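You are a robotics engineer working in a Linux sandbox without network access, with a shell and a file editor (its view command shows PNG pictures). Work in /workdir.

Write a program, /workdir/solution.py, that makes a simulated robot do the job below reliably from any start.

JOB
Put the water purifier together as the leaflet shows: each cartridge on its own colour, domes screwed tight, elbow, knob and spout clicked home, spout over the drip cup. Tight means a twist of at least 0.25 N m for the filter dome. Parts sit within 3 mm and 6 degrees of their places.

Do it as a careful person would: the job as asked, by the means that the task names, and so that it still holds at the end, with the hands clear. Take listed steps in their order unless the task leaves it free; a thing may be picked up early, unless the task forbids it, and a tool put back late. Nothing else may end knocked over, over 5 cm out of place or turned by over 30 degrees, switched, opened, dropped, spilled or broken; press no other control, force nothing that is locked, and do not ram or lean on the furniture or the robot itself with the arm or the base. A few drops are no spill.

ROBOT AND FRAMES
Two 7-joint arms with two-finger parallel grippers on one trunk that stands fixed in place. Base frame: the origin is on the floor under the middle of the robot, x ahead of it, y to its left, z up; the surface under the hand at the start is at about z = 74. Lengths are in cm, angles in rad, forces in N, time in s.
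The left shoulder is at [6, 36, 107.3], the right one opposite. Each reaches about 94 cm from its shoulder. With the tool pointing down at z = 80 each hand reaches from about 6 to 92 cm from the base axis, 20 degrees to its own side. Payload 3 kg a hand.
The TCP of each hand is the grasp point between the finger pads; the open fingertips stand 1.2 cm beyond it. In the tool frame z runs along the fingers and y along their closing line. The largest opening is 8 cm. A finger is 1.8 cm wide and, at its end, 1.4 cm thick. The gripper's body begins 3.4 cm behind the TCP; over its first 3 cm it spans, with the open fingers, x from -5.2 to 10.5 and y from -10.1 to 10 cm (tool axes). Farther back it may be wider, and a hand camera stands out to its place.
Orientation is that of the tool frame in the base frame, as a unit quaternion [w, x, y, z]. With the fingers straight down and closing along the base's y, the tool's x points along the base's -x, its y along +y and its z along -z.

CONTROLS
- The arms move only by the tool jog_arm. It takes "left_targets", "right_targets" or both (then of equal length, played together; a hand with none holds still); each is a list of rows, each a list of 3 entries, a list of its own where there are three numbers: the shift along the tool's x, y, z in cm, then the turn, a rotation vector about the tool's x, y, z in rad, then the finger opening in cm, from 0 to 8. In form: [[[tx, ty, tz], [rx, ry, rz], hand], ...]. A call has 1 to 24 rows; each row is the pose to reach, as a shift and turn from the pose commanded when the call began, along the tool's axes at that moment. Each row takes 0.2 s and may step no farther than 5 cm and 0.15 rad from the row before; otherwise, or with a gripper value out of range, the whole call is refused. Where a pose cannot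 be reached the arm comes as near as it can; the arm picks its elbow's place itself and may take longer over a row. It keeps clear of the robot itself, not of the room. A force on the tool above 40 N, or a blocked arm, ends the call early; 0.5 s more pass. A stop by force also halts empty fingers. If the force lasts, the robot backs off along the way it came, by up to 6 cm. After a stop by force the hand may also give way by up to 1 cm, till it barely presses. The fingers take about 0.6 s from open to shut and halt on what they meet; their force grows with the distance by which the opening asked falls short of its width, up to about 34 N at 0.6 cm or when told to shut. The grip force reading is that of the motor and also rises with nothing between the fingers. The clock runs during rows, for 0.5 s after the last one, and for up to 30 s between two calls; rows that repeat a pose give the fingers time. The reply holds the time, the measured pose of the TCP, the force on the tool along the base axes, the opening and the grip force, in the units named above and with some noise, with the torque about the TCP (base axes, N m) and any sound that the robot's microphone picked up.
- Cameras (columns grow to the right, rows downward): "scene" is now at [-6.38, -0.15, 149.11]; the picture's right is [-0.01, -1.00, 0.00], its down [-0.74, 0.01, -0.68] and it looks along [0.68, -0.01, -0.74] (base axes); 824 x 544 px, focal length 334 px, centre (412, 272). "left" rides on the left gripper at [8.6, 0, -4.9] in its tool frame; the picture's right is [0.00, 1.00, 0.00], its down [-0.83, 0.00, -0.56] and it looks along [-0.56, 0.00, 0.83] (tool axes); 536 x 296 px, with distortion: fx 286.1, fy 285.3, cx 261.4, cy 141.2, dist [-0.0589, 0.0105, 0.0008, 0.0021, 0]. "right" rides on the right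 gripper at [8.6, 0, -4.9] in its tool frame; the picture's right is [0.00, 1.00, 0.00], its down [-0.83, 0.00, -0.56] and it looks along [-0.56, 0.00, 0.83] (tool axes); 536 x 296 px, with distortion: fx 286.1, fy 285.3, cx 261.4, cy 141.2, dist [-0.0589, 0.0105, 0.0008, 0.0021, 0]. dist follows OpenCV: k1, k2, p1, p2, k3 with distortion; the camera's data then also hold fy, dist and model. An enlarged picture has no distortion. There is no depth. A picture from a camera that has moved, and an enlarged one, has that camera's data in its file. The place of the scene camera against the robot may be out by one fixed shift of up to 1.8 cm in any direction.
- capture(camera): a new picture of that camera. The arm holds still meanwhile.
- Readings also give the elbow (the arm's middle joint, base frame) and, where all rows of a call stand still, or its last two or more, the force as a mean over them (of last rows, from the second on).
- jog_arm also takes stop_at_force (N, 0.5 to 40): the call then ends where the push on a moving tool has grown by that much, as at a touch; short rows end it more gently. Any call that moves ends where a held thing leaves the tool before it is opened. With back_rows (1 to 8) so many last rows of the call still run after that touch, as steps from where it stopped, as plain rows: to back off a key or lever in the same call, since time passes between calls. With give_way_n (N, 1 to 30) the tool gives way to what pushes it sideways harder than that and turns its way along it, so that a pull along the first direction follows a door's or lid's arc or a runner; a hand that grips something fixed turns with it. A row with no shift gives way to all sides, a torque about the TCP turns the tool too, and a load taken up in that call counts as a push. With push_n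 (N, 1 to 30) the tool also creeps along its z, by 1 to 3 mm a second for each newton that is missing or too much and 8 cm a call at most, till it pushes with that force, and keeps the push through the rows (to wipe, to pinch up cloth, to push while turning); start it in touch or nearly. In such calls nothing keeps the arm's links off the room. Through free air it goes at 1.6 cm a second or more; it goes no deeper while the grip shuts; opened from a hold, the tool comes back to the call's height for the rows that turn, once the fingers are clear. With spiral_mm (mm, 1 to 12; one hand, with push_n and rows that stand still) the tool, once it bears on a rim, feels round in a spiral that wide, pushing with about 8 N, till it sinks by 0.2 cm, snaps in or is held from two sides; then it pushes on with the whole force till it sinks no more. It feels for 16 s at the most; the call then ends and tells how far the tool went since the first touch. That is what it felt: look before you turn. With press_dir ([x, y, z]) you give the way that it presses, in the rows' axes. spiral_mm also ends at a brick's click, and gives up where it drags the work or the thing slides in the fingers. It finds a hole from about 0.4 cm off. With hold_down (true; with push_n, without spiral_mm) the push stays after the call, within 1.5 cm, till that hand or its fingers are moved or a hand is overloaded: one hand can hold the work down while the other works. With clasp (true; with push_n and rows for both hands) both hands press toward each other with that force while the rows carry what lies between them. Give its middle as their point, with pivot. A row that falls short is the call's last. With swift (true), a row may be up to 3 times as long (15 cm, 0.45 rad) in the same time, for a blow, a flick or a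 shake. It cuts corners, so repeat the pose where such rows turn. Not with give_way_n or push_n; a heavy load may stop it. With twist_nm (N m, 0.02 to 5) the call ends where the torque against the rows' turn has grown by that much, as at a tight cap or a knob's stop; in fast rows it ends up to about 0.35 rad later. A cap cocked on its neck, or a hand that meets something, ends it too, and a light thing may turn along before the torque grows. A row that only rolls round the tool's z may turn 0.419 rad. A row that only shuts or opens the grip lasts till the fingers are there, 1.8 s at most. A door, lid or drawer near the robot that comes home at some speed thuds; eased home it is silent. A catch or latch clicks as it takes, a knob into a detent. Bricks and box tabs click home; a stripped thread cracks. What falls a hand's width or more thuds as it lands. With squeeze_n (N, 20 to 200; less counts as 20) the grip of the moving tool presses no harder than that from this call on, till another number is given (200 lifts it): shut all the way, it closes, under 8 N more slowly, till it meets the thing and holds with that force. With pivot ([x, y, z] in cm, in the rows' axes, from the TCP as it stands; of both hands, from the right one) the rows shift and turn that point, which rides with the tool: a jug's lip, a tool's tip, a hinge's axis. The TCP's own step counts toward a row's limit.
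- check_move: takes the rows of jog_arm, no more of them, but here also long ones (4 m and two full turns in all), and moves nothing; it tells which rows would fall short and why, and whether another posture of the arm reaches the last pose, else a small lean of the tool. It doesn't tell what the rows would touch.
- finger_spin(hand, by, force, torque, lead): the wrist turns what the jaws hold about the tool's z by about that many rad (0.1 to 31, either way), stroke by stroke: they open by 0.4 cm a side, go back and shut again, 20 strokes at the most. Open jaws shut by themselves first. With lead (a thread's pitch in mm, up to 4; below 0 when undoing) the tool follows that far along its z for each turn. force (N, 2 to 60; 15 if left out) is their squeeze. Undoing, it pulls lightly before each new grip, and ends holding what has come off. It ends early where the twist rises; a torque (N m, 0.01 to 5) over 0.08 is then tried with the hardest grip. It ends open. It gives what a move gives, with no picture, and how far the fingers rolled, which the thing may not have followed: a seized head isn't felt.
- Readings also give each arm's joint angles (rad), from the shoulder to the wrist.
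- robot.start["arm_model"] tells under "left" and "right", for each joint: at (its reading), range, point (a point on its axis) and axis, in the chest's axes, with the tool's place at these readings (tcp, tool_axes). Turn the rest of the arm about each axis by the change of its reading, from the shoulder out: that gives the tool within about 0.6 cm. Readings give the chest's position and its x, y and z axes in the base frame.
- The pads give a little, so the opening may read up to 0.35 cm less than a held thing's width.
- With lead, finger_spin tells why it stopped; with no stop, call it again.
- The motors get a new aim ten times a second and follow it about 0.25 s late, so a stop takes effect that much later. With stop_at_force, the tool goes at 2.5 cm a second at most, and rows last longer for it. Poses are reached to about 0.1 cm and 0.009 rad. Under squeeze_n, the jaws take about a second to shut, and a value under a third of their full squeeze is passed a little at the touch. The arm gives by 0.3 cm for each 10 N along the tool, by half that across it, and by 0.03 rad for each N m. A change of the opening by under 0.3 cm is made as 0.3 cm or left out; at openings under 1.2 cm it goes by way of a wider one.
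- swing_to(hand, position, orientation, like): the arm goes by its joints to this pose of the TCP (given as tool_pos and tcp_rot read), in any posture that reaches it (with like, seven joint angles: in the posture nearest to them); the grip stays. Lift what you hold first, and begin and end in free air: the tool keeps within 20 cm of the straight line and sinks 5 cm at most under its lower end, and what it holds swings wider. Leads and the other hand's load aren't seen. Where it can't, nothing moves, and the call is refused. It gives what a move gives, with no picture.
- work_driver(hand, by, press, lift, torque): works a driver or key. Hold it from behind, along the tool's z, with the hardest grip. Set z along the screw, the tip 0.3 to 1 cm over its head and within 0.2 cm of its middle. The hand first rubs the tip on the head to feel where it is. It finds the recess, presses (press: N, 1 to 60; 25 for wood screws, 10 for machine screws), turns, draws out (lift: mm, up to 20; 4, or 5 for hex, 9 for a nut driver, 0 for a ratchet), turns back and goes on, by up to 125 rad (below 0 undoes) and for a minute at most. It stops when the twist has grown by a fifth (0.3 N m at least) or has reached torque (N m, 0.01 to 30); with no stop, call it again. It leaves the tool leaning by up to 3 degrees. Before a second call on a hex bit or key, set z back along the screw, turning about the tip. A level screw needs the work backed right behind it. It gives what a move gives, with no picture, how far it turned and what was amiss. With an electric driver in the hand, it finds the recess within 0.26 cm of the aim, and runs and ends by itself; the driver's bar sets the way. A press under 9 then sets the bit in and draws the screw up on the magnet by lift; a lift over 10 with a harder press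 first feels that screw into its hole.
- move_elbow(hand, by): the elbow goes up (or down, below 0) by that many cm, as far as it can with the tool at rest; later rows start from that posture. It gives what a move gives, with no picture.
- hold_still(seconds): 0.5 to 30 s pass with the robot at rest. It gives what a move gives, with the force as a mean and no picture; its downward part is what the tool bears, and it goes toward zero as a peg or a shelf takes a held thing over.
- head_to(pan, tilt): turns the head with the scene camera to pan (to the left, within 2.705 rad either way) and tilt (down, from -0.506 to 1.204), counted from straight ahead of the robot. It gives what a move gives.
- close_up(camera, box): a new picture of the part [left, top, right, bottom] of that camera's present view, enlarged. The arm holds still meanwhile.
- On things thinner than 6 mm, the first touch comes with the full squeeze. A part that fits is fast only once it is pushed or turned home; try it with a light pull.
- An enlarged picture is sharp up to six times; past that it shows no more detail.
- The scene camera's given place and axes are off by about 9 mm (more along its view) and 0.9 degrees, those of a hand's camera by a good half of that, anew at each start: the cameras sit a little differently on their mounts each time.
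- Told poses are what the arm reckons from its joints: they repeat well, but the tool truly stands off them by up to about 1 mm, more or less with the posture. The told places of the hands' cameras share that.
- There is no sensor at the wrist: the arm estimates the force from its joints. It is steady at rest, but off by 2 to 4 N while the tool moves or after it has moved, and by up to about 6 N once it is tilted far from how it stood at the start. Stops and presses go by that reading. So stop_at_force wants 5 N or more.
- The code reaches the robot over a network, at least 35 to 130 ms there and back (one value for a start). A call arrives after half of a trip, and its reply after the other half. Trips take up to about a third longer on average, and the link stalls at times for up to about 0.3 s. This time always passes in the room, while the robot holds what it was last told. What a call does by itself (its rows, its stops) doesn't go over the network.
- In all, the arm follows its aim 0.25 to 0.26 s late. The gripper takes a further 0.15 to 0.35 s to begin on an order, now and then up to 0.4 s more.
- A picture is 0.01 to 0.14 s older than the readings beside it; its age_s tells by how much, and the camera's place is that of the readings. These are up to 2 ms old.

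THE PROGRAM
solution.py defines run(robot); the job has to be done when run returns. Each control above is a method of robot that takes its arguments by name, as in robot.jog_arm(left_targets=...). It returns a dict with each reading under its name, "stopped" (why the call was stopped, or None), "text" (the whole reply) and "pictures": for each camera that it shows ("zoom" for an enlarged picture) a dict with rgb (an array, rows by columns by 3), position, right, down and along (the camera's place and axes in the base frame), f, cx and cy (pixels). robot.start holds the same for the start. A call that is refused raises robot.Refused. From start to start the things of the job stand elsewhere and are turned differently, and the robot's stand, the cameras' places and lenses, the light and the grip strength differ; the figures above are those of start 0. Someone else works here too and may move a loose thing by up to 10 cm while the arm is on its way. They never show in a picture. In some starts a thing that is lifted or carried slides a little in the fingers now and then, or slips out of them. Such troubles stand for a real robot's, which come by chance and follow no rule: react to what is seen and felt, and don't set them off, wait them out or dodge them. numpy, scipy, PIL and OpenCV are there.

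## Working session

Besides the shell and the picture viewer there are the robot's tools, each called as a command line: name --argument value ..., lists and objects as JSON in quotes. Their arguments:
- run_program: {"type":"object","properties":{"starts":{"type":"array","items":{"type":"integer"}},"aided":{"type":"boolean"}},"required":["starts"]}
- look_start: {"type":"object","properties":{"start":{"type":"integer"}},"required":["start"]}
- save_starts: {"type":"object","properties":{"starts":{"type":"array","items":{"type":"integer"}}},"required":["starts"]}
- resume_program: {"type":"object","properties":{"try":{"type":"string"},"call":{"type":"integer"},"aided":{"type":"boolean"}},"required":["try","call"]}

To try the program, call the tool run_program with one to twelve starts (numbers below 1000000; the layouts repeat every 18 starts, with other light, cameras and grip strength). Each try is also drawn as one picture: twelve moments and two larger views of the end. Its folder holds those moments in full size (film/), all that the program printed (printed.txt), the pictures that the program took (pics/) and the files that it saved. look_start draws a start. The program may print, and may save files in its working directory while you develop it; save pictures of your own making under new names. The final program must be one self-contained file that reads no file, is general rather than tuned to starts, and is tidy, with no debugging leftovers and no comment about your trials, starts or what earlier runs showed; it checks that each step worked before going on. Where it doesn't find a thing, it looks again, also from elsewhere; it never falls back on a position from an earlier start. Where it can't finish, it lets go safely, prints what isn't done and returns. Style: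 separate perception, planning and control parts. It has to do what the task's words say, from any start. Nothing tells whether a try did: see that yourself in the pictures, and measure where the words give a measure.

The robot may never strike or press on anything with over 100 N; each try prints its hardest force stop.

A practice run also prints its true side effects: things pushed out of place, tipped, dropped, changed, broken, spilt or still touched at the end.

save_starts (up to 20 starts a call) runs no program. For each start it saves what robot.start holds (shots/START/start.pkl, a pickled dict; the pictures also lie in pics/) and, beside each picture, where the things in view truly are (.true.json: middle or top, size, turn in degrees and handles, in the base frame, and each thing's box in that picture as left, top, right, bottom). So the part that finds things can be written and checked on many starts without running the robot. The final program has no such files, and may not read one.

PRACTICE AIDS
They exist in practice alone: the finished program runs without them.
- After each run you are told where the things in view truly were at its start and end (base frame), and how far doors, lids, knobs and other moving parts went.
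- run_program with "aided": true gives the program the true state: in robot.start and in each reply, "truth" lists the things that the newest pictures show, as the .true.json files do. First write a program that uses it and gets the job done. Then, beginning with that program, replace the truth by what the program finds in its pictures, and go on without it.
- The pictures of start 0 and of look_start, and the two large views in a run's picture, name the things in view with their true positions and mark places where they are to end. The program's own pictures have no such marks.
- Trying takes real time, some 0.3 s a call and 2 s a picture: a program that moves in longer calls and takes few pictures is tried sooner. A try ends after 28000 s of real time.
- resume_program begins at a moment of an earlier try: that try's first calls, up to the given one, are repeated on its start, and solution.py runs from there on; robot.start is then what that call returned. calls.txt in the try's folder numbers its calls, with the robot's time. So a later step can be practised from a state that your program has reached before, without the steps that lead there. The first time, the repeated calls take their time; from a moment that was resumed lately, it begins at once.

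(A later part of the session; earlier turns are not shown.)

```bash
cd /workdir && cat src/f_arm.py src/g_world.py
```

```text
# ======================================================================================
# The arms: kinematics, and the balls that wrap them
# ======================================================================================

CAMERA_MOUNT = pose((8.6, 0, -4.9), np.array([(0, 1, 0), (-0.8265, 0, -0.563), (-0.563, 0, 0.8265)]).T)
EASY_POSTURE = np.array([0, 0.1, 0, 2.1, 0, 1.0, -0.8])
JOINT_WEIGHTS = np.array([1.0, 1.0, 1.0, 0.8, 0.5, 0.5, 0.35])

# Balls in the tool's frame as x, y, z and radius: the gripper's body, its block, the camera and the wrist.
HAND_BALLS = np.array([(0, y, -5.6, 2.25) for y in np.linspace(-8.3, 8.3, 11)]
                      + [(0, y, -7.6, 3.2) for y in np.linspace(-7.3, 7.3, 7)]
                      + [(-4.2, y, z, 1.25) for y in (-0.8, 0.8) for z in (-5.9, -7.6)]
                      + [(8.76, 0, -5.15, 1.9), (6.5, 0, -7.0, 1.3), (4.5, 0, -8.5, 1.6), (0, 0, -13, 4.8)]
                      + [(0, y, -12.6, 2.6) for y in (-6.5, 6.5)])
# Balls of one finger, with y counted from its pad.
FINGER_BALLS = np.array([(x, y, 0.9, 0.33) for x in (-0.6, 0, 0.6) for y in (0.33, 1.05)]
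                        + [(x, 0.72, 0.0, 0.72) for x in (-0.25, 0.25)]
                        + [(0, 1.0, -1.1, 1.0), (0, 1.45, -2.3, 1.25)])


def gripper_balls(opening):
    """The balls of both fingers and of the hand in the tool's frame, for one opening or for each of several."""
    finger = FINGER_BALLS + np.multiply.outer(opening, [(0, 0.5, 0, 0)])
    body = np.broadcast_to(HAND_BALLS, np.shape(opening) + HAND_BALLS.shape)
    return np.concatenate([finger, finger * (1, -1, 1, 1), body], -2)


def finger_solids(tool, opening):
    """The fingers as the hand's own camera sees them."""
    solids = []
    for side in (tool, tool @ spin(np.pi)):
        pad = side @ pose((0, opening / 2, 0))
        solids += [cuboid((-0.95, 0, -0.8), (0.95, 1.45, 1.25), pad), cuboid((-1.1, 0.3, -3.4), (1.1, 2.4, -0.8), pad)]
    return solids


def pose_errors(wanted, actual):
    """Shifts in m and turns in rad from the actual poses to the wanted ones."""
    twist = wanted[..., :3, :3] @ np.swapaxes(actual[..., :3, :3], -1, -2)
    sine = (twist - np.swapaxes(twist, -1, -2))[..., (2, 0, 1), (1, 2, 0)] / 2
    angle = np.arctan2(norm(sine), (np.trace(twist, axis1=-2, axis2=-1) - 1) / 2)
    return np.concatenate([(wanted - actual)[..., :3, 3] / 100, unit(sine) * angle[..., None]], -1)


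class Arm:
    """One arm's kinematics. Postures are seven joint angles, or stacks of them."""

    def __init__(self, model, chest, inward):
        self.at, self.limits = np.array(model["at"]), np.array(model["range"]).T
        self.points, self.axes = apply(chest, model["point"]), unit(model["axis"]) @ chest[:3, :3].T
        self.tool_at = chest @ pose(model["tcp"], turn(turn_vector(np.transpose(model["tool_axes"]))))
        self.screws = np.zeros((7, 4, 4))
        self.screws[:, :3, :3] = np.cross(np.eye(3), self.axes[:, None])
        self.screws[:, :3, 3] = np.cross(self.points, self.axes)
        self.shoulder = self.points[0]
        self.column = [cylinder(8.0, -34, 6, pose(self.shoulder)), cylinder(11.0, -34, -26, pose(self.shoulder))]
        self.links, self.balls = self.wrapping(inward)

    def wrapping(self, inward):
        """The balls round the arm at the model's posture, and the link that carries each."""
        shoulder, _, upper, elbow, wrist, _, flange = self.points
        back = unit((elbow - wrist) @ self.axes[4] * self.axes[4])
        panel, up = self.axes[5] * np.sign(self.axes[5] @ inward), -self.tool_at[:3, 2]
        balls = [(0, shoulder + side * self.axes[1], 6.3) for side in (-7, 7)]
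        balls += [(1, shoulder + share * (upper - shoulder), 6.3) for share in (0.4, 0.6, 0.8)]
        balls += [(2, elbow + side * self.axes[3], 6.3) for side in (-5.5, 0, 5.5)]
        balls += [(4, wrist + far * back + side * panel, radius) for far, side, radius in
                  ((32, 0, 6.3), (26, 0, 6.0), (21, 2, 6.0), (16, 6, 4.8), (11, 8.5, 4.3), (6, 9, 4.3), (0, 8, 5.4))]
        balls += [(5, wrist, 5.4), (5, flange + 14.2 * up, 5.2), (5, flange + 9 * up, 5.2)]
        return np.array([link for link, _, _ in balls]), np.array([(*centre, radius) for _, centre, radius in balls])

    def motions(self, postures):
        """How each link has moved from the model's posture."""
        angles = (postures - self.at)[..., None, None]
        motions = np.eye(4) + np.sin(angles) * self.screws + (1 - np.cos(angles)) * (self.screws @ self.screws)
        for joint in range(1, 7):
            motions[..., joint, :, :] = motions[..., joint - 1, :, :] @ motions[..., joint, :, :]
        return motions

    def tool(self, postures):
        return self.motions(postures)[..., 6, :, :] @ self.tool_at

    def ball_centres(self, postures):
        motions = self.motions(postures)[..., self.links, :3, :]
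        return (motions[..., :3] @ self.balls[:, :3, None])[..., 0] + motions[..., 3]

    def body(self, posture, opening=None):
        """The arm as solids; given the opening, with its gripper."""
        balls = [ball(*pair) for pair in zip(self.ball_centres(posture), self.balls[:, 3])]
        if opening is not None:
            balls += carried(self.tool(posture), [ball(row[:3], row[3]) for row in gripper_balls(opening)])
        return balls + self.column

    def freedom(self, postures):
        """How far the nearest joint is from its limit, or the arm from being stretched."""
        return np.minimum(np.minimum(postures - self.limits[0], self.limits[1] - postures).min(-1), postures[..., 3] - 0.5)

    def solve(self, tools, postures, rounds=25, easing=0):
        """Moves the postures by least steps to the tool's poses, as the robot does; tells which get there.

        For the first easing rounds the arm also uses its spare freedom to keep its joints off their limits.
        """
        postures = np.array(postures, float)
        for done in range(rounds + 1):
            motions = self.motions(postures)
            actual = motions[..., 6, :, :] @ self.tool_at
            errors = pose_errors(tools, actual)
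            if done == rounds or (done >= easing and np.abs(errors).max() < 1e-4):
                break
            axes = (motions[..., :3, :3] @ self.axes[..., None])[..., 0]
            points = (motions[..., :3, :3] @ self.points[..., None])[..., 0] + motions[..., :3, 3]
            rates = np.concatenate([np.cross(axes, actual[..., None, :3, 3] - points) / 100, axes], -1)
            wish = (np.clip(postures, self.limits[0] + 0.45, self.limits[1] - 0.45) - postures)[..., None] * (done < easing)
            back = np.swapaxes(rates, -1, -2)
            step = (wish + rates @ np.linalg.solve(back @ rates + 1e-4 * np.eye(6), errors[..., None] - back @ wish))[..., 0]
            step /= np.maximum(np.abs(step).max(-1, keepdims=True) / 0.35, 1)
            postures = np.clip(postures + step, *self.limits)
        return postures, norm(errors) < 2e-3

    def follow(self, tools, posture):
        """The postures that the arm takes as its tool passes through the poses, and whether it gets to all of them."""
        postures, arrives = [], True
        for tool in tools:
            posture, there = self.solve(tool, posture, 5)
            postures.append(posture)
            arrives = arrives & there
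        return np.array(postures), arrives

    def postures_for(self, tools, swivels=(0.0, -0.7, 0.7, 1.3)):
        """For each swivel of the elbow and each pose a posture, and whether it reaches the pose."""
        seeds = np.tile(EASY_POSTURE, (len(swivels), len(tools), 1))
        reach, swivel = tools[:, :3, 3] - 20 * tools[:, :3, 2] - self.shoulder, np.array(swivels)[:, None]
        seeds[..., 0] = np.sign(self.axes[0, 2]) * np.arctan2(reach[:, 1], reach[:, 0]) + swivel
        seeds[..., 2] = -swivel * np.sign(self.axes[0] @ self.axes[2])
        twist = np.swapaxes(self.tool(seeds)[..., :3, :3], -1, -2) @ tools[:, :3, :3]
        roll = np.arctan2(twist[..., 1, 0] - twist[..., 0, 1], twist[..., 0, 0] + twist[..., 1, 1])
        seeds[..., 6] += roll * np.sign(self.axes[6] @ self.tool_at[:3, 2])
        return self.solve(tools, np.clip(seeds, self.limits[0] + 0.2, self.limits[1] - 0.2), 22, easing=14)
# ======================================================================================
# Perception: what is known of the table and the things on it
# ======================================================================================

SURE, LIKELY = 0.5, 0.28      # scores of a match
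SEAM = 0.3                    # width of the dark seam between the table and the wall
SNUG = 0.46                   # the share of its edges that a close look must bear out


class Thing:
    """A part or a fixture at its pose."""

    def __init__(self, kind, frame, score=1.0):
        self.kind, self.pose, self.score = kind, frame, score
        self.home = None           # the step of the job by which it has been fitted

    @property
    def solids(self):
        return carried(self.pose, self.kind.shape.solids)

    @property
    def centre(self):
        return apply(self.pose, self.kind.shape.centre)

    @property
    def rolls(self):
        return self.kind.shape.fold > 1 and abs(self.pose[2, 2]) < 0.3


def flat_grid(low, high, step, z=0.0):
    x, y = np.meshgrid(*(np.arange(low[i], high[i] + 1e-6, step) for i in (0, 1)), indexing="ij")
    return np.stack([x, y, np.full_like(x, z)], -1)


class World:
    def __init__(self):
        self.things = []
        self.table, self.table_bounds = pose((0, 0, TABLE_Z)), np.array([(20.0, -85.0), (115.0, 70.0)])
        self.walls, self.clutter = [], []
        self.paint = {}            # the colour round each neck
        self.mirages = []          # matches that a closer look did not bear out
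        self.doubt = 4.0           # how far off all of this may be

    def all_of(self, *kinds):
        return [thing for thing in self.things if thing.kind in kinds]

    def the(self, kind):
        return next(iter(self.all_of(kind)), None)

    @property
    def parts(self):
        return self.all_of(*KIT)

    def missing(self):
        """The kinds of the kit, as often as a part of that kind is still to be found."""
        return [kind for index, kind in enumerate(KIT) if KIT[:index + 1].count(kind) > len(self.all_of(kind))]

    def discard(self, part):
        self.things.remove(part)
        self.mirages.append(part)

    def move(self, thing, frame):
        """Gives a thing a new pose; the base takes along all that is fitted on it."""
        for part in self.parts if thing.kind is BASE else ():
            if part.home:
                part.pose = frame @ inverse(thing.pose) @ part.pose
        thing.pose = frame

    def solids(self, *without):
        return [solid for thing in self.things if thing not in without for solid in thing.solids]

    def obstacles(self, *without):
        """All that the robot has to keep clear of, but the table top."""
        return self.solids(*without) + self.walls + self.clutter

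    def tall_obstacles(self):
        return self.walls + self.clutter + [solid for leaflet in self.all_of(LEAFLET) for solid in leaflet.solids]

    def table_top(self, height=0.0):
        return cuboid((self.table_bounds[0, 0] - 3, -200, -30), (200, 200, height), self.table)

    def slab(self, *without):
        """The table with the room that parts may take up on it."""
        return self.table_top(self.ceiling(*without) - TABLE_Z)

    def ceiling(self, *without):
        """The height of the tallest part."""
        tops = [apply(thing.pose, thing.kind.shape.hull)[:, 2].max() for thing in self.parts if thing not in without]
        return max(tops + [TABLE_Z + DOME_HEIGHT])

    def holes(self):
        return [(thing, thing.pose @ hole) for kind, holes in ((BOARD, BOARD_HOLES), (BLOCK, BLOCK_HOLES))
                for thing in self.all_of(kind) for hole in holes]

    def table_points(self, step, margin=0.0):
        grid = flat_grid(self.table_bounds[0] + margin, self.table_bounds[1] - margin, step)
        return apply(self.table, grid.reshape(-1, 3))

    def overlap(self, kind, frames, *without):
        """How deep the inside of a part at these poses reaches into the known things."""
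        inside = [solid.frame[:3, 3] for solid in kind.shape.solids if solid.frame[2, 3] > 0]
        points = apply(frames, kind.shape.hull if kind is RING else np.array(inside))
        depths = [-distances(solid, points).min(-1) for solid in self.solids(*without)]
        return np.max(depths + [np.zeros(frames.shape[:-2])], 0)


class Ground:
    """The heights of the fixtures' tops over the table."""
    CELL, CORNER = 0.2, np.array([-10.0, -120.0])
    SLOPES = np.array(list(itertools.product((0, -1, 1), repeat=2)))

    def __init__(self, world):
        self.heights = np.zeros((1100, 800), np.float32)
        boxes = [solid for thing in world.all_of(BASE, BOARD, BLOCK) for solid in thing.solids]
        for corners in sorted(map(hull_points, boxes), key=lambda corners: corners[:, 2].max()):
            outline = cv2.convexHull(np.round((corners[:, :2] - self.CORNER) / self.CELL).astype(np.int32))
            cv2.fillConvexPoly(self.heights, outline, float(corners[:, 2].max() - TABLE_Z))

    def rested(self, shape, frame, spots):
        """A rest pose set down on each spot of the table, lifted and tipped where it comes to lie on a fixture."""
        frames, balance = pose(spots) @ frame, apply(frame, shape.balance)
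        hull = apply(frame, shape.hull)
        hull = hull[np.argsort(hull[:, 2])]
        feet = hull[np.unique(np.round(hull[:, :2] * 3.5 / shape.size), axis=0, return_index=True)[1]]
        cells = np.round((spots[:, None, :2] + feet[:, :2] - self.CORNER) / self.CELL).astype(int)
        needed = self.heights[cells[..., 1].clip(0, 1099), cells[..., 0].clip(0, 799)] - feet[:, 2]
        some = np.nonzero(needed.max(1) > 0.1)[0]
        if len(some):
            slopes, rows = np.zeros((len(some), 2)), np.arange(len(some))
            for step in (0.25, 0.15, 0.08, 0.04):
                tried = slopes[:, None] + step * self.SLOPES
                lifts = (needed[some, None] - tried @ (feet - balance)[:, :2].T).max(-1)
                slopes = tried[rows, lifts.argmin(1)]
            steps = np.column_stack([0 * slopes, lifts.min(1), slopes[:, 1], -slopes[:, 0], 0 * rows])
            frames[some] = nudged(frames[some], steps, spots[some] + balance)
        return frames


def colour_mask(view, colour, reach):
    """At half size, how much the picture has of the colour within so many pixels. Metal shows by its edges."""
    if COLOURS[colour] == "metal":
        return view.edge_map(reach).max(0)[1::2, 1::2] / np.float32(255)
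    return cv2.dilate(likeness(view, view.tones[1::2, 1::2], colour), np.ones((int(reach / 2) + 1,) * 2, np.uint8))


def rough_guesses(kind, rests, view, spots, step, ground=None, count=20000):
    """The rest poses on the spots at which the view has most of the kind's colours."""
    shape, scale = kind.shape, view.scale_at(spots.mean(0))
    probes = shape.skin[spread_over(14, len(shape.skin))]
    colours, which = np.unique(probes[:, 3].astype(int), return_inverse=True)
    masks = np.stack([colour_mask(view, colour, 0.8 * step * scale) for colour in colours])
    masks = np.maximum(masks, 0.5 * SHEEN[colours, None, None])
    amount = cv2.blur(masks.max(0) - masks.min(), (int(0.75 * shape.size * scale) + 1,) * 2)
    found = []
    for rest in rests:
        row, column, _ = view.cells(*view.project(spots + apply(rest, shape.centre)))
        near = spots[amount[row // 2 - 1, column // 2 - 1] > 0.05]
        for frame in kind.headings(rest, min(0.25, 1.4 * step / shape.size)) @ rest:
            frames = ground.rested(shape, frame, near) if ground else pose(near) @ frame
            row, column, seen = view.cells(*view.project(apply(frames, probes[:, :3])))
            values = np.where(seen, masks[which, row // 2 - 1, column // 2 - 1], 0.4).mean(1) * (seen.mean(1) > 0.3)
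            best = np.argsort(-values)[:min(np.sum(values > 0.5), count // 8)]
            found.append((values[best], near[best], frames[best]))
    values, places, frames = (np.concatenate(column) for column in zip(*found))
    patches = np.floor(places / (4 * step)) @ (1e6, 1e3, 1)
    order = np.lexsort((-values - 0.02 * RANDOM.random(len(values)), patches))
    rank = np.arange(len(order)) - np.searchsorted(patches[order], patches[order])
    return frames[order[np.argsort((rank + 3) / values[order] ** 4)[:count]]]


def fixture_spread(kind):
    step = 0.08 * kind.shape.size
    return np.array([0.6 * step, 0.6 * step, 0.03, 0, 0, 0.07])


def find_fixture(world, kind, view):
    """Looks for the base, the leaflet or a piece of wood, and enters it."""
    view.cover(claimed=[solid for thing in world.things if thing.kind not in KIT for solid in thing.solids])
    spots, base = world.table_points(max(0.08 * kind.shape.size, 0.6)), world.the(BASE)
    if base is not None:
        spots = spots[norm(spots - base.centre) < 45]
    guesses = rough_guesses(kind, kind.rests, view, spots, 0.08 * kind.shape.size)
    if kind is LEAFLET:
        guesses = guesses[guesses[:, 0, 2] < -0.5]
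    if len(guesses):
        match = best_fit(kind.shape, guesses, [view], fixture_spread(kind), count=6)
        log_match("fixture", kind, match, [view])  # DEV
        if match.score > 0.22:
            world.things.append(Thing(kind, match.pose))
    return world.the(kind)


def find_table(world, view):
    """Fits the table's outline. Walls are taken to stand along its edges, but for the front one."""
    grid = flat_grid((5, -110), (135, 90), 0.5, TABLE_Z).reshape(-1, 3)
    tones, seen = view.cover(claimed=world.solids()).tones_at(grid)
    worth = np.where(seen, likeness(view, tones, COLOURS.index("table")) - 0.4, -0.02)

    def outline(heading):
        places = grid[:, :2] @ turn(heading * EZ)[:2, :2]
        bounds, total = np.array([(45.0, -15.0), (75.0, 25.0)]), 0
        for axis in (0, 1, 0, 1):
            within = (places[:, 1 - axis] > bounds[0, 1 - axis]) & (places[:, 1 - axis] < bounds[1, 1 - axis])
            sums = np.cumsum(np.bincount(((places[within, axis] + 200) * 4).astype(int), worth[within], 1600))
            last = np.argmax(sums - np.minimum.accumulate(sums))
            first = np.argmin(sums[:last + 1])
            bounds[:, axis], total = np.array([first + 1, last + 1]) / 4 - 200, sums[last] - sums[first]
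        return total, heading, bounds

    heading = max(outline(heading)[:2] for heading in np.arange(-0.6, 0.6, 0.04))[1]
    _, heading, bounds = max((outline(heading + change) for change in np.arange(-0.04, 0.04, 0.004)), key=lambda o: o[0])
    world.table, world.table_bounds = pose((0, 0, TABLE_Z)) @ spin(heading), bounds
    (_, right), (back, left) = bounds
    world.walls = [cuboid((-100, right - 30, -30), (back + 30, right, 150), world.table),
                   cuboid((back, right - 30, -30), (back + 30, left + 100, 150), world.table)]


def fit_wall(world, view):
    """Puts the side wall exactly on the line where the table's hue ends."""
    (front, right), (back, _) = world.table_bounds
    grid = flat_grid((front + 2, right - 3), (back - 5, right + 2), 0.05)[::8]
    tones, seen = view.cover(claimed=world.solids()).tones_at(apply(world.table, grid))
    hues = cv2.blur(tones[..., 1:] * (1, 4), (3, 5))
    steps = np.minimum(norm(np.roll(hues, 3, 1) - np.roll(hues, -3, 1)), 0.4)
    steps *= cv2.erode(seen.astype(np.uint8), np.ones((5, 9), np.uint8))
    ends = np.array(list(itertools.product(range(5, grid.shape[1] - 5), repeat=2)))
    lines = np.round(np.linspace(*ends.T, len(grid))).astype(int)
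    first, last = ends[np.take_along_axis(steps, lines, 1).sum(0).argmax()]
    along = grid[-1, last] - grid[0, first]
    seam = world.table @ pose(grid[0, first]) @ spin(np.arctan2(along[1], along[0]))
    world.walls[0] = cuboid((-150, -30, -30), (150, -SEAM, 150), seam)


def resting_fit(kind, guesses, views, count=4):
    """The best match near the rest poses; the part is taken to lie otherwise only if that fits much better."""
    sway = min(0.2, 0.8 / kind.shape.size)
    match = best_fit(kind.shape, guesses, views, (0.3, 0.3, 0.02, 0.1 * sway, 0.1 * sway, 0.12), count)
    for _ in range(3 if match.score > 0.2 else 0):
        leaning = best_fit(kind.shape, match.pose[None], views, (0.25, 0.25, 0.25, sway, sway, 0.1))
        if leaning.score < 1.1 * match.score:
            break
        match = leaning
    return match


def find_parts(world, view, fallen=False):
    """Looks for the parts that are missing, the clearest first, and enters them."""
    step, base, ground, guesses = 0.5, world.the(BASE), Ground(world), {}
    spots = world.table_points(step, -1.0)
    spots = spots[(norm(spots - base.centre) < 70) & (np.abs(view.project(spots)[0] - (view.width / 2, view.height / 2))
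                                                      < (0.6 * view.width, 0.7 * view.height)).all(1)]
    spots = spots[fallen | (distances(base.solids[0], spots + EZ) > 0.5)]
    for least in (SURE, (SURE + LIKELY) / 2, LIKELY) if len(spots) else ():
        for kind in world.missing():
            claimed = [solid for part in world.parts for solid in part.solids]
            claimed += [cylinder(1.3, -1.4, 0, base.pose @ ELBOW_SOCKET)]
            claimed += clutter_in(world, view) if kind in (GRID, SPOUT) else []
            view.cover(world.solids(*world.parts) + world.walls, claimed)
            if kind not in guesses:
                frames = [rough_guesses(kind, kind.rests if fallen else kind.usual_rests, view, spots, step, ground)]
                frames += [hole @ kind.headings(tilted(90), 0.12) for _, hole in world.holes() * kind.plug]
                frames = np.concatenate(frames)
                values = scores(kind.shape, frames, [view], 0.4)[0] if len(frames) else np.zeros(0)
                guesses[kind] = frames[np.argsort(-values)[:1500]]
            frames = guesses[kind][world.overlap(kind, guesses[kind]) < 0.3]
            for other in world.all_of(kind) + [mirage for mirage in world.mirages if mirage.kind is kind]:
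                frames = frames[norm(apply(frames, kind.shape.centre) - other.centre) > 2.0]
            if len(frames):
                match = resting_fit(kind, frames, [view], 6)
                log_match("find", kind, match, [view])  # DEV
                if match.score > least and match.share > 0.4 and world.overlap(kind, match.pose) < 0.5:
                    world.things.append(Thing(kind, match.pose, match.score * (1 - kind.shape.blur)))


def local_fit(world, thing, views):
    """The best match for a part near where it is thought to be, however it rests."""
    kind, shape, ground = thing.kind, thing.kind.shape, Ground(world)
    sway = min(0.25, 0.8 / shape.size)
    free = best_fit(shape, thing.pose[None], views, (0.3, 0.3, 0.25, sway, sway, sway))
    spots = flat_grid(thing.centre - 1.2, thing.centre + 1.2, 0.4, TABLE_Z).reshape(-1, 3)
    choices = [(free.score / 1.1, free)]
    for rests, odds in ((kind.usual_rests, 1.0), (kind.rests[len(kind.usual_rests):], 0.7)):
        guesses = [ground.rested(shape, frame, spots) for rest in rests
                   for frame in kind.headings(rest, min(0.25, 0.7 / shape.size)) @ rest]
        guesses += [hole @ kind.headings(tilted(90), 0.08) for _, hole in world.holes() * (kind.plug and odds == 1)
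                    if norm(hole[:3, 3] - thing.pose[:3, 3]) < 3]
        if guesses:
            match = resting_fit(kind, np.concatenate(guesses), views)
            choices.append((match.score * odds, match))
    return max(choices, key=lambda choice: choice[0])[1]


def held_fit(shape, frame, view):
    """The match of a part between the pads, which let it shift along them and turn about their closing line."""
    spread = np.array([0.12, 0.04, 0.12, 0.015, 0.04, 0.015])
    near = judged(shape, refine(shape, frame, [view], spread), [view])
    far = best_fit(shape, frame[None], [view], spread * (3, 1.5, 3, 2, 3, 2))
    return far if far.score > max(1.15 * near.score, LIKELY) else near


def clutter_in(world, view):
    """Boxes round what else the view shows on the table."""
    step = 1.0
    grid = flat_grid(world.table_bounds[0] + 2, world.table_bounds[1] + (-2, 30), step)
    tones, seen = view.cover(claimed=world.solids()).tones_at(apply(world.table, grid))
    foreign = (seen & (likeness(view, tones, COLOURS.index("table")) < 0.3)).astype(np.uint8)
    foreign = cv2.morphologyEx(cv2.morphologyEx(foreign, cv2.MORPH_CLOSE, np.ones((3, 3), np.uint8)),
                               cv2.MORPH_OPEN, np.ones((6, 6), np.uint8))
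    count, labels = cv2.connectedComponents(foreign)
    boxes = []
    for label in range(1, count):
        points = grid[labels == label]
        height = 5.0 if len(points) * step ** 2 < 1000 else 28.0
        for front in np.arange(points[:, 0].min(), points[:, 0].max(), 10):
            strip = points[(points[:, 0] >= front) & (points[:, 0] <= front + 10)]
            boxes.append(cuboid(strip.min(0) - (1, 1, 0), strip.max(0) + (0, 0, height), world.table))
    return boxes
```

```bash
cd /workdir && cat src/h_plan.py
```

```text
# ======================================================================================
# Planning: grips, regrips, viewpoints and ways through the air
# ======================================================================================

FAR = 6.0                  # a gap beyond which nothing matters
HEADROOM = 3.5             # kept over the tallest part, and from the walls, between two jobs
STEEPEST = np.radians(68)  # how far a hand may lean
PARKED = np.array([0.0, -0.9, 0.0, 1.9, 0.0, 1.1, -0.8])
MAST = cylinder(8.0, 0, 165, pose((-10, 0, 0)))
FINGERS = 2 * len(FINGER_BALLS)

# A visit of a hand to a part: the part's pose, the tool's pose, and the posture there.
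Visit = namedtuple("Visit", "hand grip part tool posture cost")
# A place for a part: its pose when it is let go, its pose after that, what it sits in, and how deep.
Berth = namedtuple("Berth", "release rest seat depth cost")
# What a hand holds, and that part's pose in the tool's frame.
Load = namedtuple("Load", "thing grip frame")
# A move of a part from a visit to a berth. If the visit's grip is TIPS, the part is drawn over the table.
Move = namedtuple("Move", "cost thing visit berth")
TIPS = Grip(np.eye(4), 0.0, 0.0, 0.0, 0.0, False)
FARTHEST = 78.5            # from a shoulder, for a hand that brings a dome straight down
STROKE = 3.2               # how far the fingertips draw a part at a time


class Setback(Exception):
    """A step did not go as planned."""


def gaps(centres, radii, solids):
    """How far each ball is from the nearest of the solids."""
    nearest = np.full(centres.shape[:-1], FAR + np.max(radii))
    if nearest.size:
        flat = centres.reshape(-1, 3)
        low, high = flat.min(0), flat.max(0)
        for solid in solids:
            extent = np.abs(solid.frame[:3, :3]) @ solid.half + solid.radius + FAR / 2 + np.max(radii)
            if np.all(solid.frame[:3, 3] + extent > low) and np.all(solid.frame[:3, 3] - extent < high):
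                nearest = np.minimum(nearest, distances(solid, centres))
    return np.minimum(nearest - radii, FAR)


def raised(frames, heights):
    return pose(np.multiply.outer(heights, EZ)) @ frames


def backed(tools, lengths):
    return tools @ pose(np.multiply.outer(-np.asarray(lengths), EZ))


def effort(postures, others):
    return norm((postures - others) * JOINT_WEIGHTS)


def other_hand(hand):
    return HANDS[1 - HANDS.index(hand)]


def paced(frames, stride, twist=0.125):
    """Evenly spaced poses along a way, none farther from the one before than the stride and the twist."""
    errors = pose_errors(frames[1:], frames[:-1])
    marks = np.r_[0, np.cumsum(np.maximum(100 * norm(errors[:, :3]) / stride, norm(errors[:, 3:]) / twist) + 1e-6)]
    places = np.interp(np.linspace(0, marks[-1], int(marks[-1]) + 2)[1:], marks, np.arange(len(frames)))
    legs = np.minimum(places.astype(int), len(frames) - 2)
    return np.array([blend(frames[leg], frames[leg + 1], [place - leg])[0] for leg, place in zip(legs, places)])


class Planner:
    """Chooses where the hands go. It reads the world and the robot's state, and moves nothing."""

    def __init__(self, world, state):
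        self.world, self.state, self.arms = world, state, state.arms
        self.failed = []           # poses of the tool at which a visit went wrong

    def among(self, things, clutter=()):
        """A planner for the table with only these things on it, and with more clutter."""
        other = copy.copy(self)
        other.world = copy.copy(self.world)
        other.world.things, other.world.clutter = list(things), self.world.clutter + list(clutter)
        return other

    # ---- Clearance ----

    def swept_balls(self, hand):
        """The balls round the open gripper and what it holds, in the tool's frame."""
        load, balls = self.state.loads[hand], gripper_balls(8.0)
        if load is None:
            return np.vstack([balls, gripper_balls(0.0)[:FINGERS]])
        hull = apply(load.frame, load.thing.kind.shape.hull)
        return np.vstack([gripper_balls(load.grip.width), np.column_stack([hull, np.zeros(len(hull))])])

    def held_things(self):
        return [load.thing for load in self.state.loads.values() if load]

    def robot_solids(self, hand, other_posture):
        return [MAST] + self.arms[other_hand(hand)].body(other_posture, 8.0)

    def arm_gap(self, hand, postures, obstacles, other_posture=PARKED):
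        """The arm's least gap to the obstacles and to the rest of the robot, less what it must keep."""
        arm = self.arms[hand]
        centres, radii = arm.ball_centres(postures), arm.balls[:, 3] + np.where(arm.links < 5, 2.5, 1.2)
        return np.min([gaps(centres[..., which, :], radii[which] + doubt, solids).min(-1) for which, doubt, solids in
                       ((arm.links > 0, self.world.doubt, obstacles + [self.world.table_top()]),
                        (arm.links > 0, 0.0, self.robot_solids(hand, other_posture)), (arm.links > 2, 0.0, arm.column))], 0)

    def air_gap(self, hand, postures):
        """How much room the arm, its hand and its load have to spare above the parts."""
        world, balls, other = self.world, self.swept_balls(hand), self.state.posture(other_hand(hand))
        room = world.tall_obstacles() + [world.slab(*self.held_things())]
        centres, radii = apply(self.arms[hand].tool(postures), balls[:, :3]), balls[:, 3] + 2.0
        return np.min([gaps(centres, radii + world.doubt, room).min(-1), self.arm_gap(hand, postures, room, other),
                       gaps(centres, radii, self.robot_solids(hand, other) + self.arms[hand].column).min(-1)], 0)

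    def aloft(self, tools, balls):
        """The tool's poses raised over the parts, and then drawn away from the walls."""
        lowest = (apply(tools, balls[..., :3])[..., 2] - balls[..., 3]).min(-1)
        above = raised(tools, np.maximum(self.world.ceiling(*self.held_things()) + HEADROOM - lowest, 0))
        wall_gap = gaps(apply(above, balls[..., :3]), balls[..., 3], self.world.tall_obstacles()).min(-1)
        away = np.multiply.outer(np.maximum(HEADROOM - wall_gap, 0), self.world.table[:3, :3] @ (-1, 1, 0))
        return above, pose(away) @ above

    def way_down(self, hand, visit):
        """The poses from the air down to a visit."""
        start = visit.tool if self.state.loads[hand] else backed(visit.tool, visit.grip.back)
        above, entry = self.aloft(start, self.swept_balls(hand))
        return np.array([entry, above, start, visit.tool])

    def can_follow(self, hand, way, posture, *without):
        postures, arrives = self.arms[hand].follow(paced(way, 4.0), posture)
        return bool(arrives and self.arms[hand].freedom(postures).min() > 0.05
                    and self.arm_gap(hand, postures, self.world.obstacles(*without)).min() > -0.3)

    # ---- Visits ----

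    def hand_costs(self, thing, parts, tools, grips):
        """What it costs that the open hand comes down to the tool's poses; endless where it would touch something."""
        kind, balls = thing.kind, gripper_balls(np.array([grip.opening for grip in grips]))
        starts = backed(tools, [grip.back for grip in grips])
        ways = np.concatenate([tools[None], raised(starts, np.array([[0.6], [2.0], [4.5], [8.0]]))])
        centres, radii = apply(ways, balls[..., :3]), balls[0, :, 3]
        gap = gaps(centres, radii, self.world.solids(thing) + self.world.clutter).min(0)
        wall_gap = gaps(centres[::4], radii, self.world.walls).min((0, 2)) - 0.3
        finger_gap, hand_gap = gap[:, :FINGERS].min(1) + kind.slack, np.minimum(gap[:, FINGERS:].min(1), wall_gap)
        own_gap = gaps(apply(inverse(parts) @ ways, balls[..., :3]), radii, kind.shape.solids).min((0, 2))
        unchecked = kind is RING or thing in self.held_things()
        costs = 1.5 * ramp(finger_gap, 0.8, 0.1) + 1.5 * ramp(hand_gap, 2.5, 0.5)
        return np.where((finger_gap > 0.1) & (hand_gap > 0.5) & ((own_gap > 0.1) | unchecked), costs, np.inf)

    def arm_costs(self, hand, thing, parts, tools, grips):
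        """For each swivel and pose of the tool a posture and its cost, which is endless if it cannot be had."""
        arm, hull = self.arms[hand], thing.kind.shape.hull
        postures, arrives = arm.postures_for(tools)
        costs, good = np.full(arrives.shape, np.inf), np.nonzero(arrives & (arm.freedom(postures) > 0.08))
        if len(good[0]):
            tools, parts = tools[good[1]], parts[good[1]]
            lift = np.maximum(self.world.ceiling(thing) + HEADROOM - apply(parts, hull)[..., 2].min(1), 0)
            way, rises = arm.follow(raised(tools, np.outer([0, 0.33, 0.67, 1], lift)), postures[good])
            starts = backed(tools, np.array([grip.back for grip in grips])[good[1]])
            rises &= arm.solve(starts, postures[good], 5)[1]
            gap, freedom = self.arm_gap(hand, way[::3], self.world.obstacles(thing)).min(0), arm.freedom(way).min(0)
            jumpy = effort(way[1:], way[:-1]).max(0)
            cost = 0.35 * effort(way[0], EASY_POSTURE) + ramp(gap, 3, 0) + 1.5 * ramp(freedom, 0.4, 0.08) + 0.6 * jumpy
            costs[good] = np.where(rises & (gap > 0) & (freedom > 0.08) & (jumpy < 1.0), cost, np.inf)
        return postures, costs

    def visits(self, thing, frames, grips, hands=HANDS, every=1):
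        """For each pose of the part, the visits that can be made to it with the grips."""
        parts = frames[:, None] @ thing.kind.symmetries[::every]
        tools = parts[:, :, None] @ np.array([grip.frame for grip in grips])
        balls = gripper_balls(np.array([grip.opening for grip in grips]))
        floor_gap = (np.einsum("fsgk,gbk->fsgb", tools[..., 2, :3], balls[..., :3]) - balls[..., 3]
                     + tools[..., 2, 3:] - TABLE_Z)
        node, spun, which = np.nonzero((-tools[..., 2, 2] > np.cos(STEEPEST)) & (floor_gap[..., FINGERS:].min(-1) > 0.5)
                                       & (floor_gap.min(-1) + thing.kind.slack > 0.05))
        found = [[] for _ in frames]
        for start in range(0, len(node), 400):
            some = np.s_[start:start + 400]
            rows = [node[some], parts[node[some], spun[some]], tools[node[some], spun[some], which[some]], which[some]]
            costs = self.hand_costs(thing, rows[1], rows[2], [grips[index] for index in rows[3]])
            nodes, poses, places, indices, costs = (row[np.isfinite(costs)] for row in (*rows, costs))
            costs = costs + 1.2 * (1 + places[:, 2, 2]) + 1.5 * np.abs(places[:, 2, 1])
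            for failure in self.failed:
                costs += 2.0 * (norm(pose_errors(places, failure) * (30, 30, 30, 1, 1, 1)) < 0.7)
            for hand in hands if len(nodes) else ():
                postures, more = self.arm_costs(hand, thing, poses, places, [grips[index] for index in indices])
                for row in np.nonzero(np.isfinite(more.min(0)))[0]:
                    swivel, chosen = more[:, row].argmin(), grips[indices[row]]
                    found[nodes[row]].append(Visit(hand, chosen, poses[row], places[row], postures[swivel, row],
                                                   costs[row] + more[swivel, row] + chosen.cost))
        return found

    def picks(self, thing):
        """The visits by which a part can be taken; round ones are tried square to the wall or to the table."""
        frame = thing.pose
        if thing.kind.shape.fold > 1:
            level = self.world.walls[0].frame[:3, 0] if abs(frame[2, 2]) > 0.97 else np.cross(frame[:3, 2], EZ)
            frame = frame @ spin(np.arctan2(level @ frame[:3, 1], level @ frame[:3, 0]))
        return self.visits(thing, frame[None], thing.kind.grips)[0]

    def lifts(self, thing):
        return [Move(pick.cost, thing, pick, None) for pick in self.picks(thing)]

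    def footprint(self, move):
        """Low discs on the table that cover where the part lies and where the arm comes down to it."""
        balls = self.arms[move.visit.hand].body(move.visit.posture, 8.0) + [ball(move.thing.centre, move.thing.kind.shape.size + 3)]
        return [cylinder(each.radius + 2, 0, 1.5, pose((*each.frame[:2, 3], TABLE_Z))) for each in balls
                if each.frame[2, 3] - each.radius < TABLE_Z + DOME_HEIGHT + 4 and each.radius > 1.5 and not each.half[2]]

    # ---- Drawing things over the table ----

    def hauls(self, base):
        """The moves that draw the base nearer, if a neck lies too far out for a hand that points straight down."""
        spans = [min(((arm.shoulder - (base.pose @ neck)[:3, 3]) * (1, 1, 0) for arm in self.arms.values()), key=norm)
                 for neck in NECKS]
        span = max(spans, key=norm)
        frame = pose(unit(span) * min(norm(span) - FARTHEST + 1.0, 3.5)) @ base.pose
        others = np.vstack([apply(thing.pose, thing.kind.shape.hull) for thing in self.world.things if thing is not base])
        if norm(span) < FARTHEST or gaps(others, 0.0, carried(frame, BASE.shape.solids)).min() < 0.3:
            return []
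        starts, ends = self.visits(base, np.array([base.pose, frame]), BASE.grips)
        cost, visit = self.best_pair(starts, ends)
        return [Move(cost, base, visit, Berth(frame, frame, None, 0.0, 0.0))] if np.isfinite(cost) else []

    def ways_out(self, thing):
        """The level directions in which the part gets to where it can be picked, each with a cost."""
        shape, obstacles = thing.kind.shape, self.world.obstacles(thing)
        across = unit(np.cross(thing.pose[:3, 2], EZ)) if thing.rolls else self.world.table[:3, 0]
        ways = apply(spin(np.arange(0, 12, 6 if thing.rolls else 1) * np.pi / 6), across)
        lengths = np.array([1.5, 3, 4.5, 6, 8, 10])
        frames = pose(ways[:, None] * lengths[:, None]) @ thing.pose
        room = gaps(apply(frames, shape.hull), 0.0, obstacles).min(-1)
        least = min(0.3, gaps(apply(thing.pose, shape.hull), 0.0, obstacles).min() - 0.1)
        way, length = np.nonzero(np.logical_and.accumulate(room > least, 1))
        costs = np.full(len(ways), np.inf)
        for index, far, picks in zip(way, lengths[length], self.visits(thing, frames[way, length], thing.kind.grips, every=2)):
            costs[index] = min([costs[index]] + [pick.cost + 0.7 * far for pick in picks])
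        return [(costs[index], ways[index]) for index in np.argsort(costs)[:3] if np.isfinite(costs[index])]

    def strokes(self, thing):
        """The moves by which shut fingertips, pressing on the part's top, draw it toward where it can be picked."""
        middle = min((solid.frame[:3, 3] for solid in thing.solids),
                     key=lambda point: norm(point - apply(thing.pose, thing.kind.shape.balance)))
        leans = spin(np.radians([0, 15, -15, 25, -25, 35, -35, 50, 65]), EY)
        turns = (pose(axes=self.world.table[:3, :3]) @ spin(np.arange(24) * np.pi / 12)[:, None] @ leans @ DOWN).reshape(-1, 4, 4)
        tips = np.multiply.outer(-0.9 * np.sign(np.round(turns[:, 2, 0], 3)), EX) + 1.2 * EZ
        balls, moves = gripper_balls(0.0), []
        if middle[2] > TABLE_Z + 4.0:
            return moves
        leads = (-0.6,) if thing.rolls else (0.0, 0.6) if thing.kind.shape.fold > 1 else (0.0,)
        for (cost, way), lead in itertools.product(self.ways_out(thing), leads):
            plumb = middle + lead * way + np.arange(8, 0, -0.02)[:, None] * EZ
            top = plumb[np.argmax(gaps(plumb, 0.0, thing.solids) < 0)]
            tools, shift = pose(top + 0.5 * EZ - (turns[:, :3, :3] @ tips[..., None])[..., 0]) @ turns, pose(STROKE * way)
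            parts, grips = np.tile(thing.pose, (len(tools), 1, 1)), [TIPS] * len(tools)
            costs = cost + 1.2 * (1 + tools[:, 2, 2]) + self.hand_costs(thing, parts, tools, grips)
            costs += self.hand_costs(thing, shift @ parts, shift @ tools, grips)
            costs[(apply(tools, balls[:, :3])[..., 2] - balls[:, 3]).min(1) < TABLE_Z + 1.0] = np.inf
            some = np.nonzero(np.isfinite(costs))[0]
            for hand in HANDS if len(some) else ():
                postures, more = self.arm_costs(hand, thing, parts[some], tools[some], grips[:len(some)])
                more += costs[some] + np.where(self.arms[hand].solve(shift @ tools[some], postures, 5)[1], 0, np.inf)
                best = np.unravel_index(more.argmin(), more.shape)
                visit = Visit(hand, TIPS, thing.pose, tools[some[best[1]]], postures[best], more[best])
                moves.append(Move(visit.cost, thing, visit, Berth(shift @ thing.pose, shift @ thing.pose, None, 0.0, 0.0)))
        return [move for move in moves if np.isfinite(move.cost)]

    # ---- Where to put a part down on its way ----

    def free_spots(self, thing, hands, later=None, count=4):
        """Roomy places on the table within easy reach of one of the hands, well apart from each other."""
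        world, size = self.world, thing.kind.shape.size
        spots = world.table_points(2.0, 5 + size)
        obstacles = world.obstacles(thing) + (later.world.obstacles(thing) if later else [])
        room, tall = (np.min([distances(solid, spots + height * EZ) for solid in obstacles], 0) for height in (1, 7))
        reach = np.min([norm(spots[:, :2] - self.arms[hand].shoulder[:2]) for hand in hands], 0)
        worth = (np.minimum(room, size + 4) + 0.5 * np.minimum(tall, 14) - 0.2 * np.maximum(np.abs(reach - 55) - 10, 0)
                 - 0.04 * norm(spots - thing.centre) - 0.06 * norm(spots - world.the(BASE).centre))
        worth[(room < min(size, 3.0) + 1.5) | (reach > FARTHEST)] = -np.inf
        chosen = []
        while len(chosen) < count and np.isfinite(worth.max()):
            chosen.append(spots[worth.argmax()])
            worth[norm(spots - chosen[-1]) < 14] = -np.inf
        return chosen

    def berths(self, thing, hands, every_rest, later=None):
        """Places where the part can wait for a new grip: upright ones, or in every way that it can rest."""
        kind, world, berths = thing.kind, self.world, []
        rests = [(rest, rest) for rest in kind.rests if every_rest != (rest[2, 2] > 0.999)] + kind.flops * every_rest
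        for rank, spot in enumerate(self.free_spots(thing, hands, later)):
            for release, rest in rests:
                for frame in pose(spot) @ kind.headings(rest, np.pi / 4):
                    hull = apply(frame @ rest, kind.shape.hull)
                    if gaps(hull, 0.0, world.obstacles(thing)).min() > 1.5:
                        berths.append(Berth(frame @ release, frame @ rest, None, 0.0, 0.15 * rank + 0.5 * every_rest))
        for holder, hole in world.holes() if kind.plug and not every_rest else ():
            if gaps(hole[:3, 3] + EZ, 0.0, world.solids(thing, holder)) > 2.6:
                for frame in hole @ spin(np.arange(18) * np.pi / 9):
                    if gaps(apply(frame, kind.shape.hull), 0.0, world.obstacles(thing, holder)).min() > 0.6:
                        berths.append(Berth(frame, frame, holder, 1.2, 0.5))
        return berths

    def makeshifts(self, hand):
        """Places on the table for the load as it hangs in the hand, whether or not it can rest so."""
        load = self.state.loads[hand]
        frame = load.thing.kind.grounded(pose(axes=(self.state.tool(hand) @ load.frame)[:3, :3]))
        lift = max(-np.min(apply(frame @ inverse(load.frame), self.swept_balls(hand)[:, :3])[:, 2] - self.swept_balls(hand)[:, 3]) + 0.6, 0)
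        return [Berth(raised(place, lift), place, None, 0.0, 0.0) for spot in self.free_spots(load.thing, [hand])
                for place in pose(spot) @ spin(np.arange(8) * np.pi / 4) @ frame]

    # ---- Transfers ----

    def cheapest(self, visits, grips):
        """The least cost of the visits, for each hand and grip."""
        table, index = np.full((len(HANDS), len(grips)), np.inf), {id(grip): at for at, grip in enumerate(grips)}
        for visit in visits:
            cell = HANDS.index(visit.hand), index[id(visit.grip)]
            table[cell] = min(table[cell], visit.cost)
        return table

    def best_pair(self, picks, places):
        """The pick that goes best with one of the places."""
        def total(pick):
            fitting = [place for place in places if place.hand == pick.hand and place.grip is pick.grip]
            onward = min((place.cost + 0.3 * effort(place.posture, pick.posture) for place in fitting), default=np.inf)
            there = effort(pick.posture, self.state.posture(pick.hand))
            return pick.cost + onward + 0.25 * there + 0.5 * (pick.hand != self.state.busy_hand)
        return min(((total(pick), pick) for pick in picks), key=lambda pair: pair[0], default=(np.inf, None))

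    def transfer(self, thing, goal, later=None):
        """The next move on the cheapest way to the goal, with the cost of the whole way; None if there is none.

        Given a planner for a later time, the part is only put where it can be taken from then.
        """
        grips, extra, picks = thing.kind.grips, 3.0, self.picks(thing)
        ends = self.visits(thing, goal.release[None], [grip for grip in grips if grip.final])[0]
        (cost, pick), berth = self.best_pair(picks, [] if later else ends), goal
        berths, places, takes = [], [], []
        for every_rest in (False, True):
            if cost < 9 + 6 * every_rest or not picks or not ends:
                break
            more = self.berths(thing, {pick.hand for pick in picks}, every_rest, later)
            if not more:
                continue
            arriving = self.visits(thing, np.array([each.release for each in more]), grips, every=2)
            berths, places = berths + more, places + arriving
            takes += [found if np.allclose(each.rest, each.release) and not later
                      else (later or self).visits(thing, each.rest[None], grips, every=2)[0]
                      for each, found in zip(more, arriving)]
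            put, take = (np.array([self.cheapest(found, grips) for found in each]) for each in (places, takes))
            put += np.array([each.cost + extra for each in berths])[:, None, None]
            onward = self.cheapest(ends, grips)
            for _ in range(3):
                to_go = (take + onward).min((1, 2))
                onward = np.minimum(onward, (put + to_go[:, None, None]).min(0))
            totals = (self.cheapest(picks, grips) + put).min((1, 2)) + to_go
            for index in np.argsort(totals)[:6]:
                first, visit = self.best_pair(picks, places[index])
                total = first + berths[index].cost + extra + to_go[index]
                if total < cost:
                    cost, pick, berth = total, visit, berths[index]
        return Move(cost, thing, pick, berth) if np.isfinite(cost) else None

    def placing(self, hand, berths):
        """The best visit by which the hand can leave its load at one of the berths, and that berth."""
        thing, grip, frame = self.state.loads[hand]
        planned = inverse(grip.frame)
        slid = pose_errors(unspun(frame, planned) if thing.kind.shape.fold > 1 else frame, planned)
        nearly = norm(slid * (100, 100, 100, 5, 5, 5)) < 0.8
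        for held in [grip._replace(frame=inverse(frame))] + [grip] * int(nearly):
            found = self.visits(thing, np.array([berth.release for berth in berths]), [held], [hand])
            choices = [(visit.cost + berth.cost + 0.3 * effort(visit.posture, self.state.posture(hand)), visit, berth)
                       for berth, visits in zip(berths, found) for visit in visits]
            if choices:
                return min(choices, key=lambda choice: choice[0])[1:]
        return None, None

    # ---- Viewpoints ----

    def viewpoint(self, hand, points, distance, earlier=(), then=None, seen_thing=None, apart=0.6):
        """A posture from which the hand's camera sees the points, from another side than the earlier views."""
        arm, world, target, now = self.arms[hand], self.world, points.mean(0), self.state.posture(hand)
        turns = (spin(np.arange(12) * np.pi / 6)[:, None] @ spin(np.radians([0, -20, 20, 40]), EY) @ DOWN).reshape(-1, 4, 4)
        turns = np.concatenate([turns, pose(axes=arm.tool(np.array([now, now if then is None else then]))[:, :3, :3])])
        offsets = [(0, 0, 1), (-0.45, 0, 1), (0.45, 0, 1), (0, -0.25, 1)][:4 if norm(points - target).max() < 8 else 1]
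        rays = ((turns @ CAMERA_MOUNT)[:, None, :3, :3] @ unit(offsets)[..., None]).reshape(-1, 3)
        turns, balls = np.repeat(turns, len(offsets), 0), self.swept_balls(hand)
        tools = pose(target - apply(turns, CAMERA_MOUNT[:3, 3])) @ turns
        lowest = (apply(tools, balls[:, :3])[..., 2] - balls[:, 3]).min(1)
        far = np.maximum(distance, (world.ceiling() + HEADROOM + world.doubt - lowest) / np.maximum(-rays[:, 2], 0.3))
        tools, eyes = pose(-far[:, None] * rays) @ tools, target - far[:, None] * rays
        lines = points + np.linspace(0.04, 0.7, 16)[:, None, None, None] * (eyes[:, None] - points)
        hidden = (gaps(lines, 0.0, world.obstacles(seen_thing)).min(0) < -0.1).mean(1)
        costs = 4 * hidden + 0.06 * (far - distance) + 2 * np.abs(-rays[:, 2] - 0.86) + 5 * (-rays[:, 2] < 0.55)
        for view in earlier:
            costs += 6 * ramp(angle_between(rays, target - view.eye), apart, 0)
        postures, arrives = (np.concatenate([first[None], rest]) for first, rest in
                             zip(arm.solve(tools, np.tile(now, (len(tools), 1))), arm.postures_for(tools)))
        costs = costs + 0.5 * effort(postures, now) + 0.2 * effort(postures, EASY_POSTURE)
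        costs += 0.08 * max(norm(target[:2] - arm.shoulder[:2]) - 65, 0)
        if then is not None:
            costs += 0.4 * effort(postures, then)
        costs[~arrives | (arm.freedom(postures) < 0.15)] = np.inf
        order = np.argsort(costs.ravel())[:np.isfinite(costs).sum()]
        candidates = postures.reshape(-1, 7)[order]
        clear = self.air_gap(hand, candidates) > 0.5 if len(order) else np.zeros(0, bool)
        return (costs.ravel()[order][clear][0], candidates[clear][0]) if clear.any() else (np.inf, None)

    # ---- Ways through the air ----

    def route(self, hand, goal):
        """Close-set postures that lead to the goal above the parts and clear of the walls."""
        arm, start = self.arms[hand], self.state.posture(hand)
        ends, middle = np.array([start, goal]), np.array([52, arm.shoulder[1] * 0.4, 0])
        need, best = min(0.0, self.air_gap(hand, ends).min() - 0.2), (-np.inf, None)
        tools, detours = arm.tool(ends), [[]]
        for up, inward in ((5, 0.1), (10, 0.3), (18, 0.6), (28, 1.0)):
            shifts = (middle - tools[:, :3, 3]) * (inward, inward, 0) + up * EZ
            eased = arm.follow(pose(np.multiply.outer([0.33, 0.67, 1], shifts)) @ tools, ends)[0][-1]
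            detours += [[eased.mean(0)], list(eased)]
        detours += [[eased[0], via, eased[1]] for via in (EASY_POSTURE - (0, 0.4, 0, 0, 0, 0, 0), PARKED)] + [[PARKED]]
        for detour in detours:
            corners = [start, *detour, goal]
            postures = np.vstack([start] + [np.linspace(a, b, int(np.abs(b - a).max() / 0.06) + 2)[1:]
                                            for a, b in zip(corners, corners[1:])])
            gap = self.air_gap(hand, postures).min()
            if gap >= need:
                return postures
            best = max(best, (gap, postures), key=lambda pair: pair[0])
        if best[0] < need - 1.0:
            raise Setback("no clear way through the air")
        return best[1]

    def glide(self, hand, route):
        """Poses that lead the tool along the route, straight if possible; None if the arm would not follow well."""
        arm = self.arms[hand]
        curved, need = arm.tool(route), min(0.0, self.air_gap(hand, route).min() - 0.2)
        straight = pose(np.linspace(curved[0, :3, 3], curved[-1, :3, 3], len(route)), curved[:, :3, :3])
        for way in (straight, curved):
            tools = paced(way, 4.0)
            postures, arrives = arm.follow(tools, route[0])
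            steps = np.abs(np.diff(np.vstack([route[0], postures]), axis=0)).max()
            if (arrives and steps < 0.3 and arm.freedom(postures).min() > min(0.05, arm.freedom(route[0]))
                    and np.abs(postures[-1] - route[-1]).max() < 0.9 and self.air_gap(hand, postures).min() >= need):
                return tools
        return None
```

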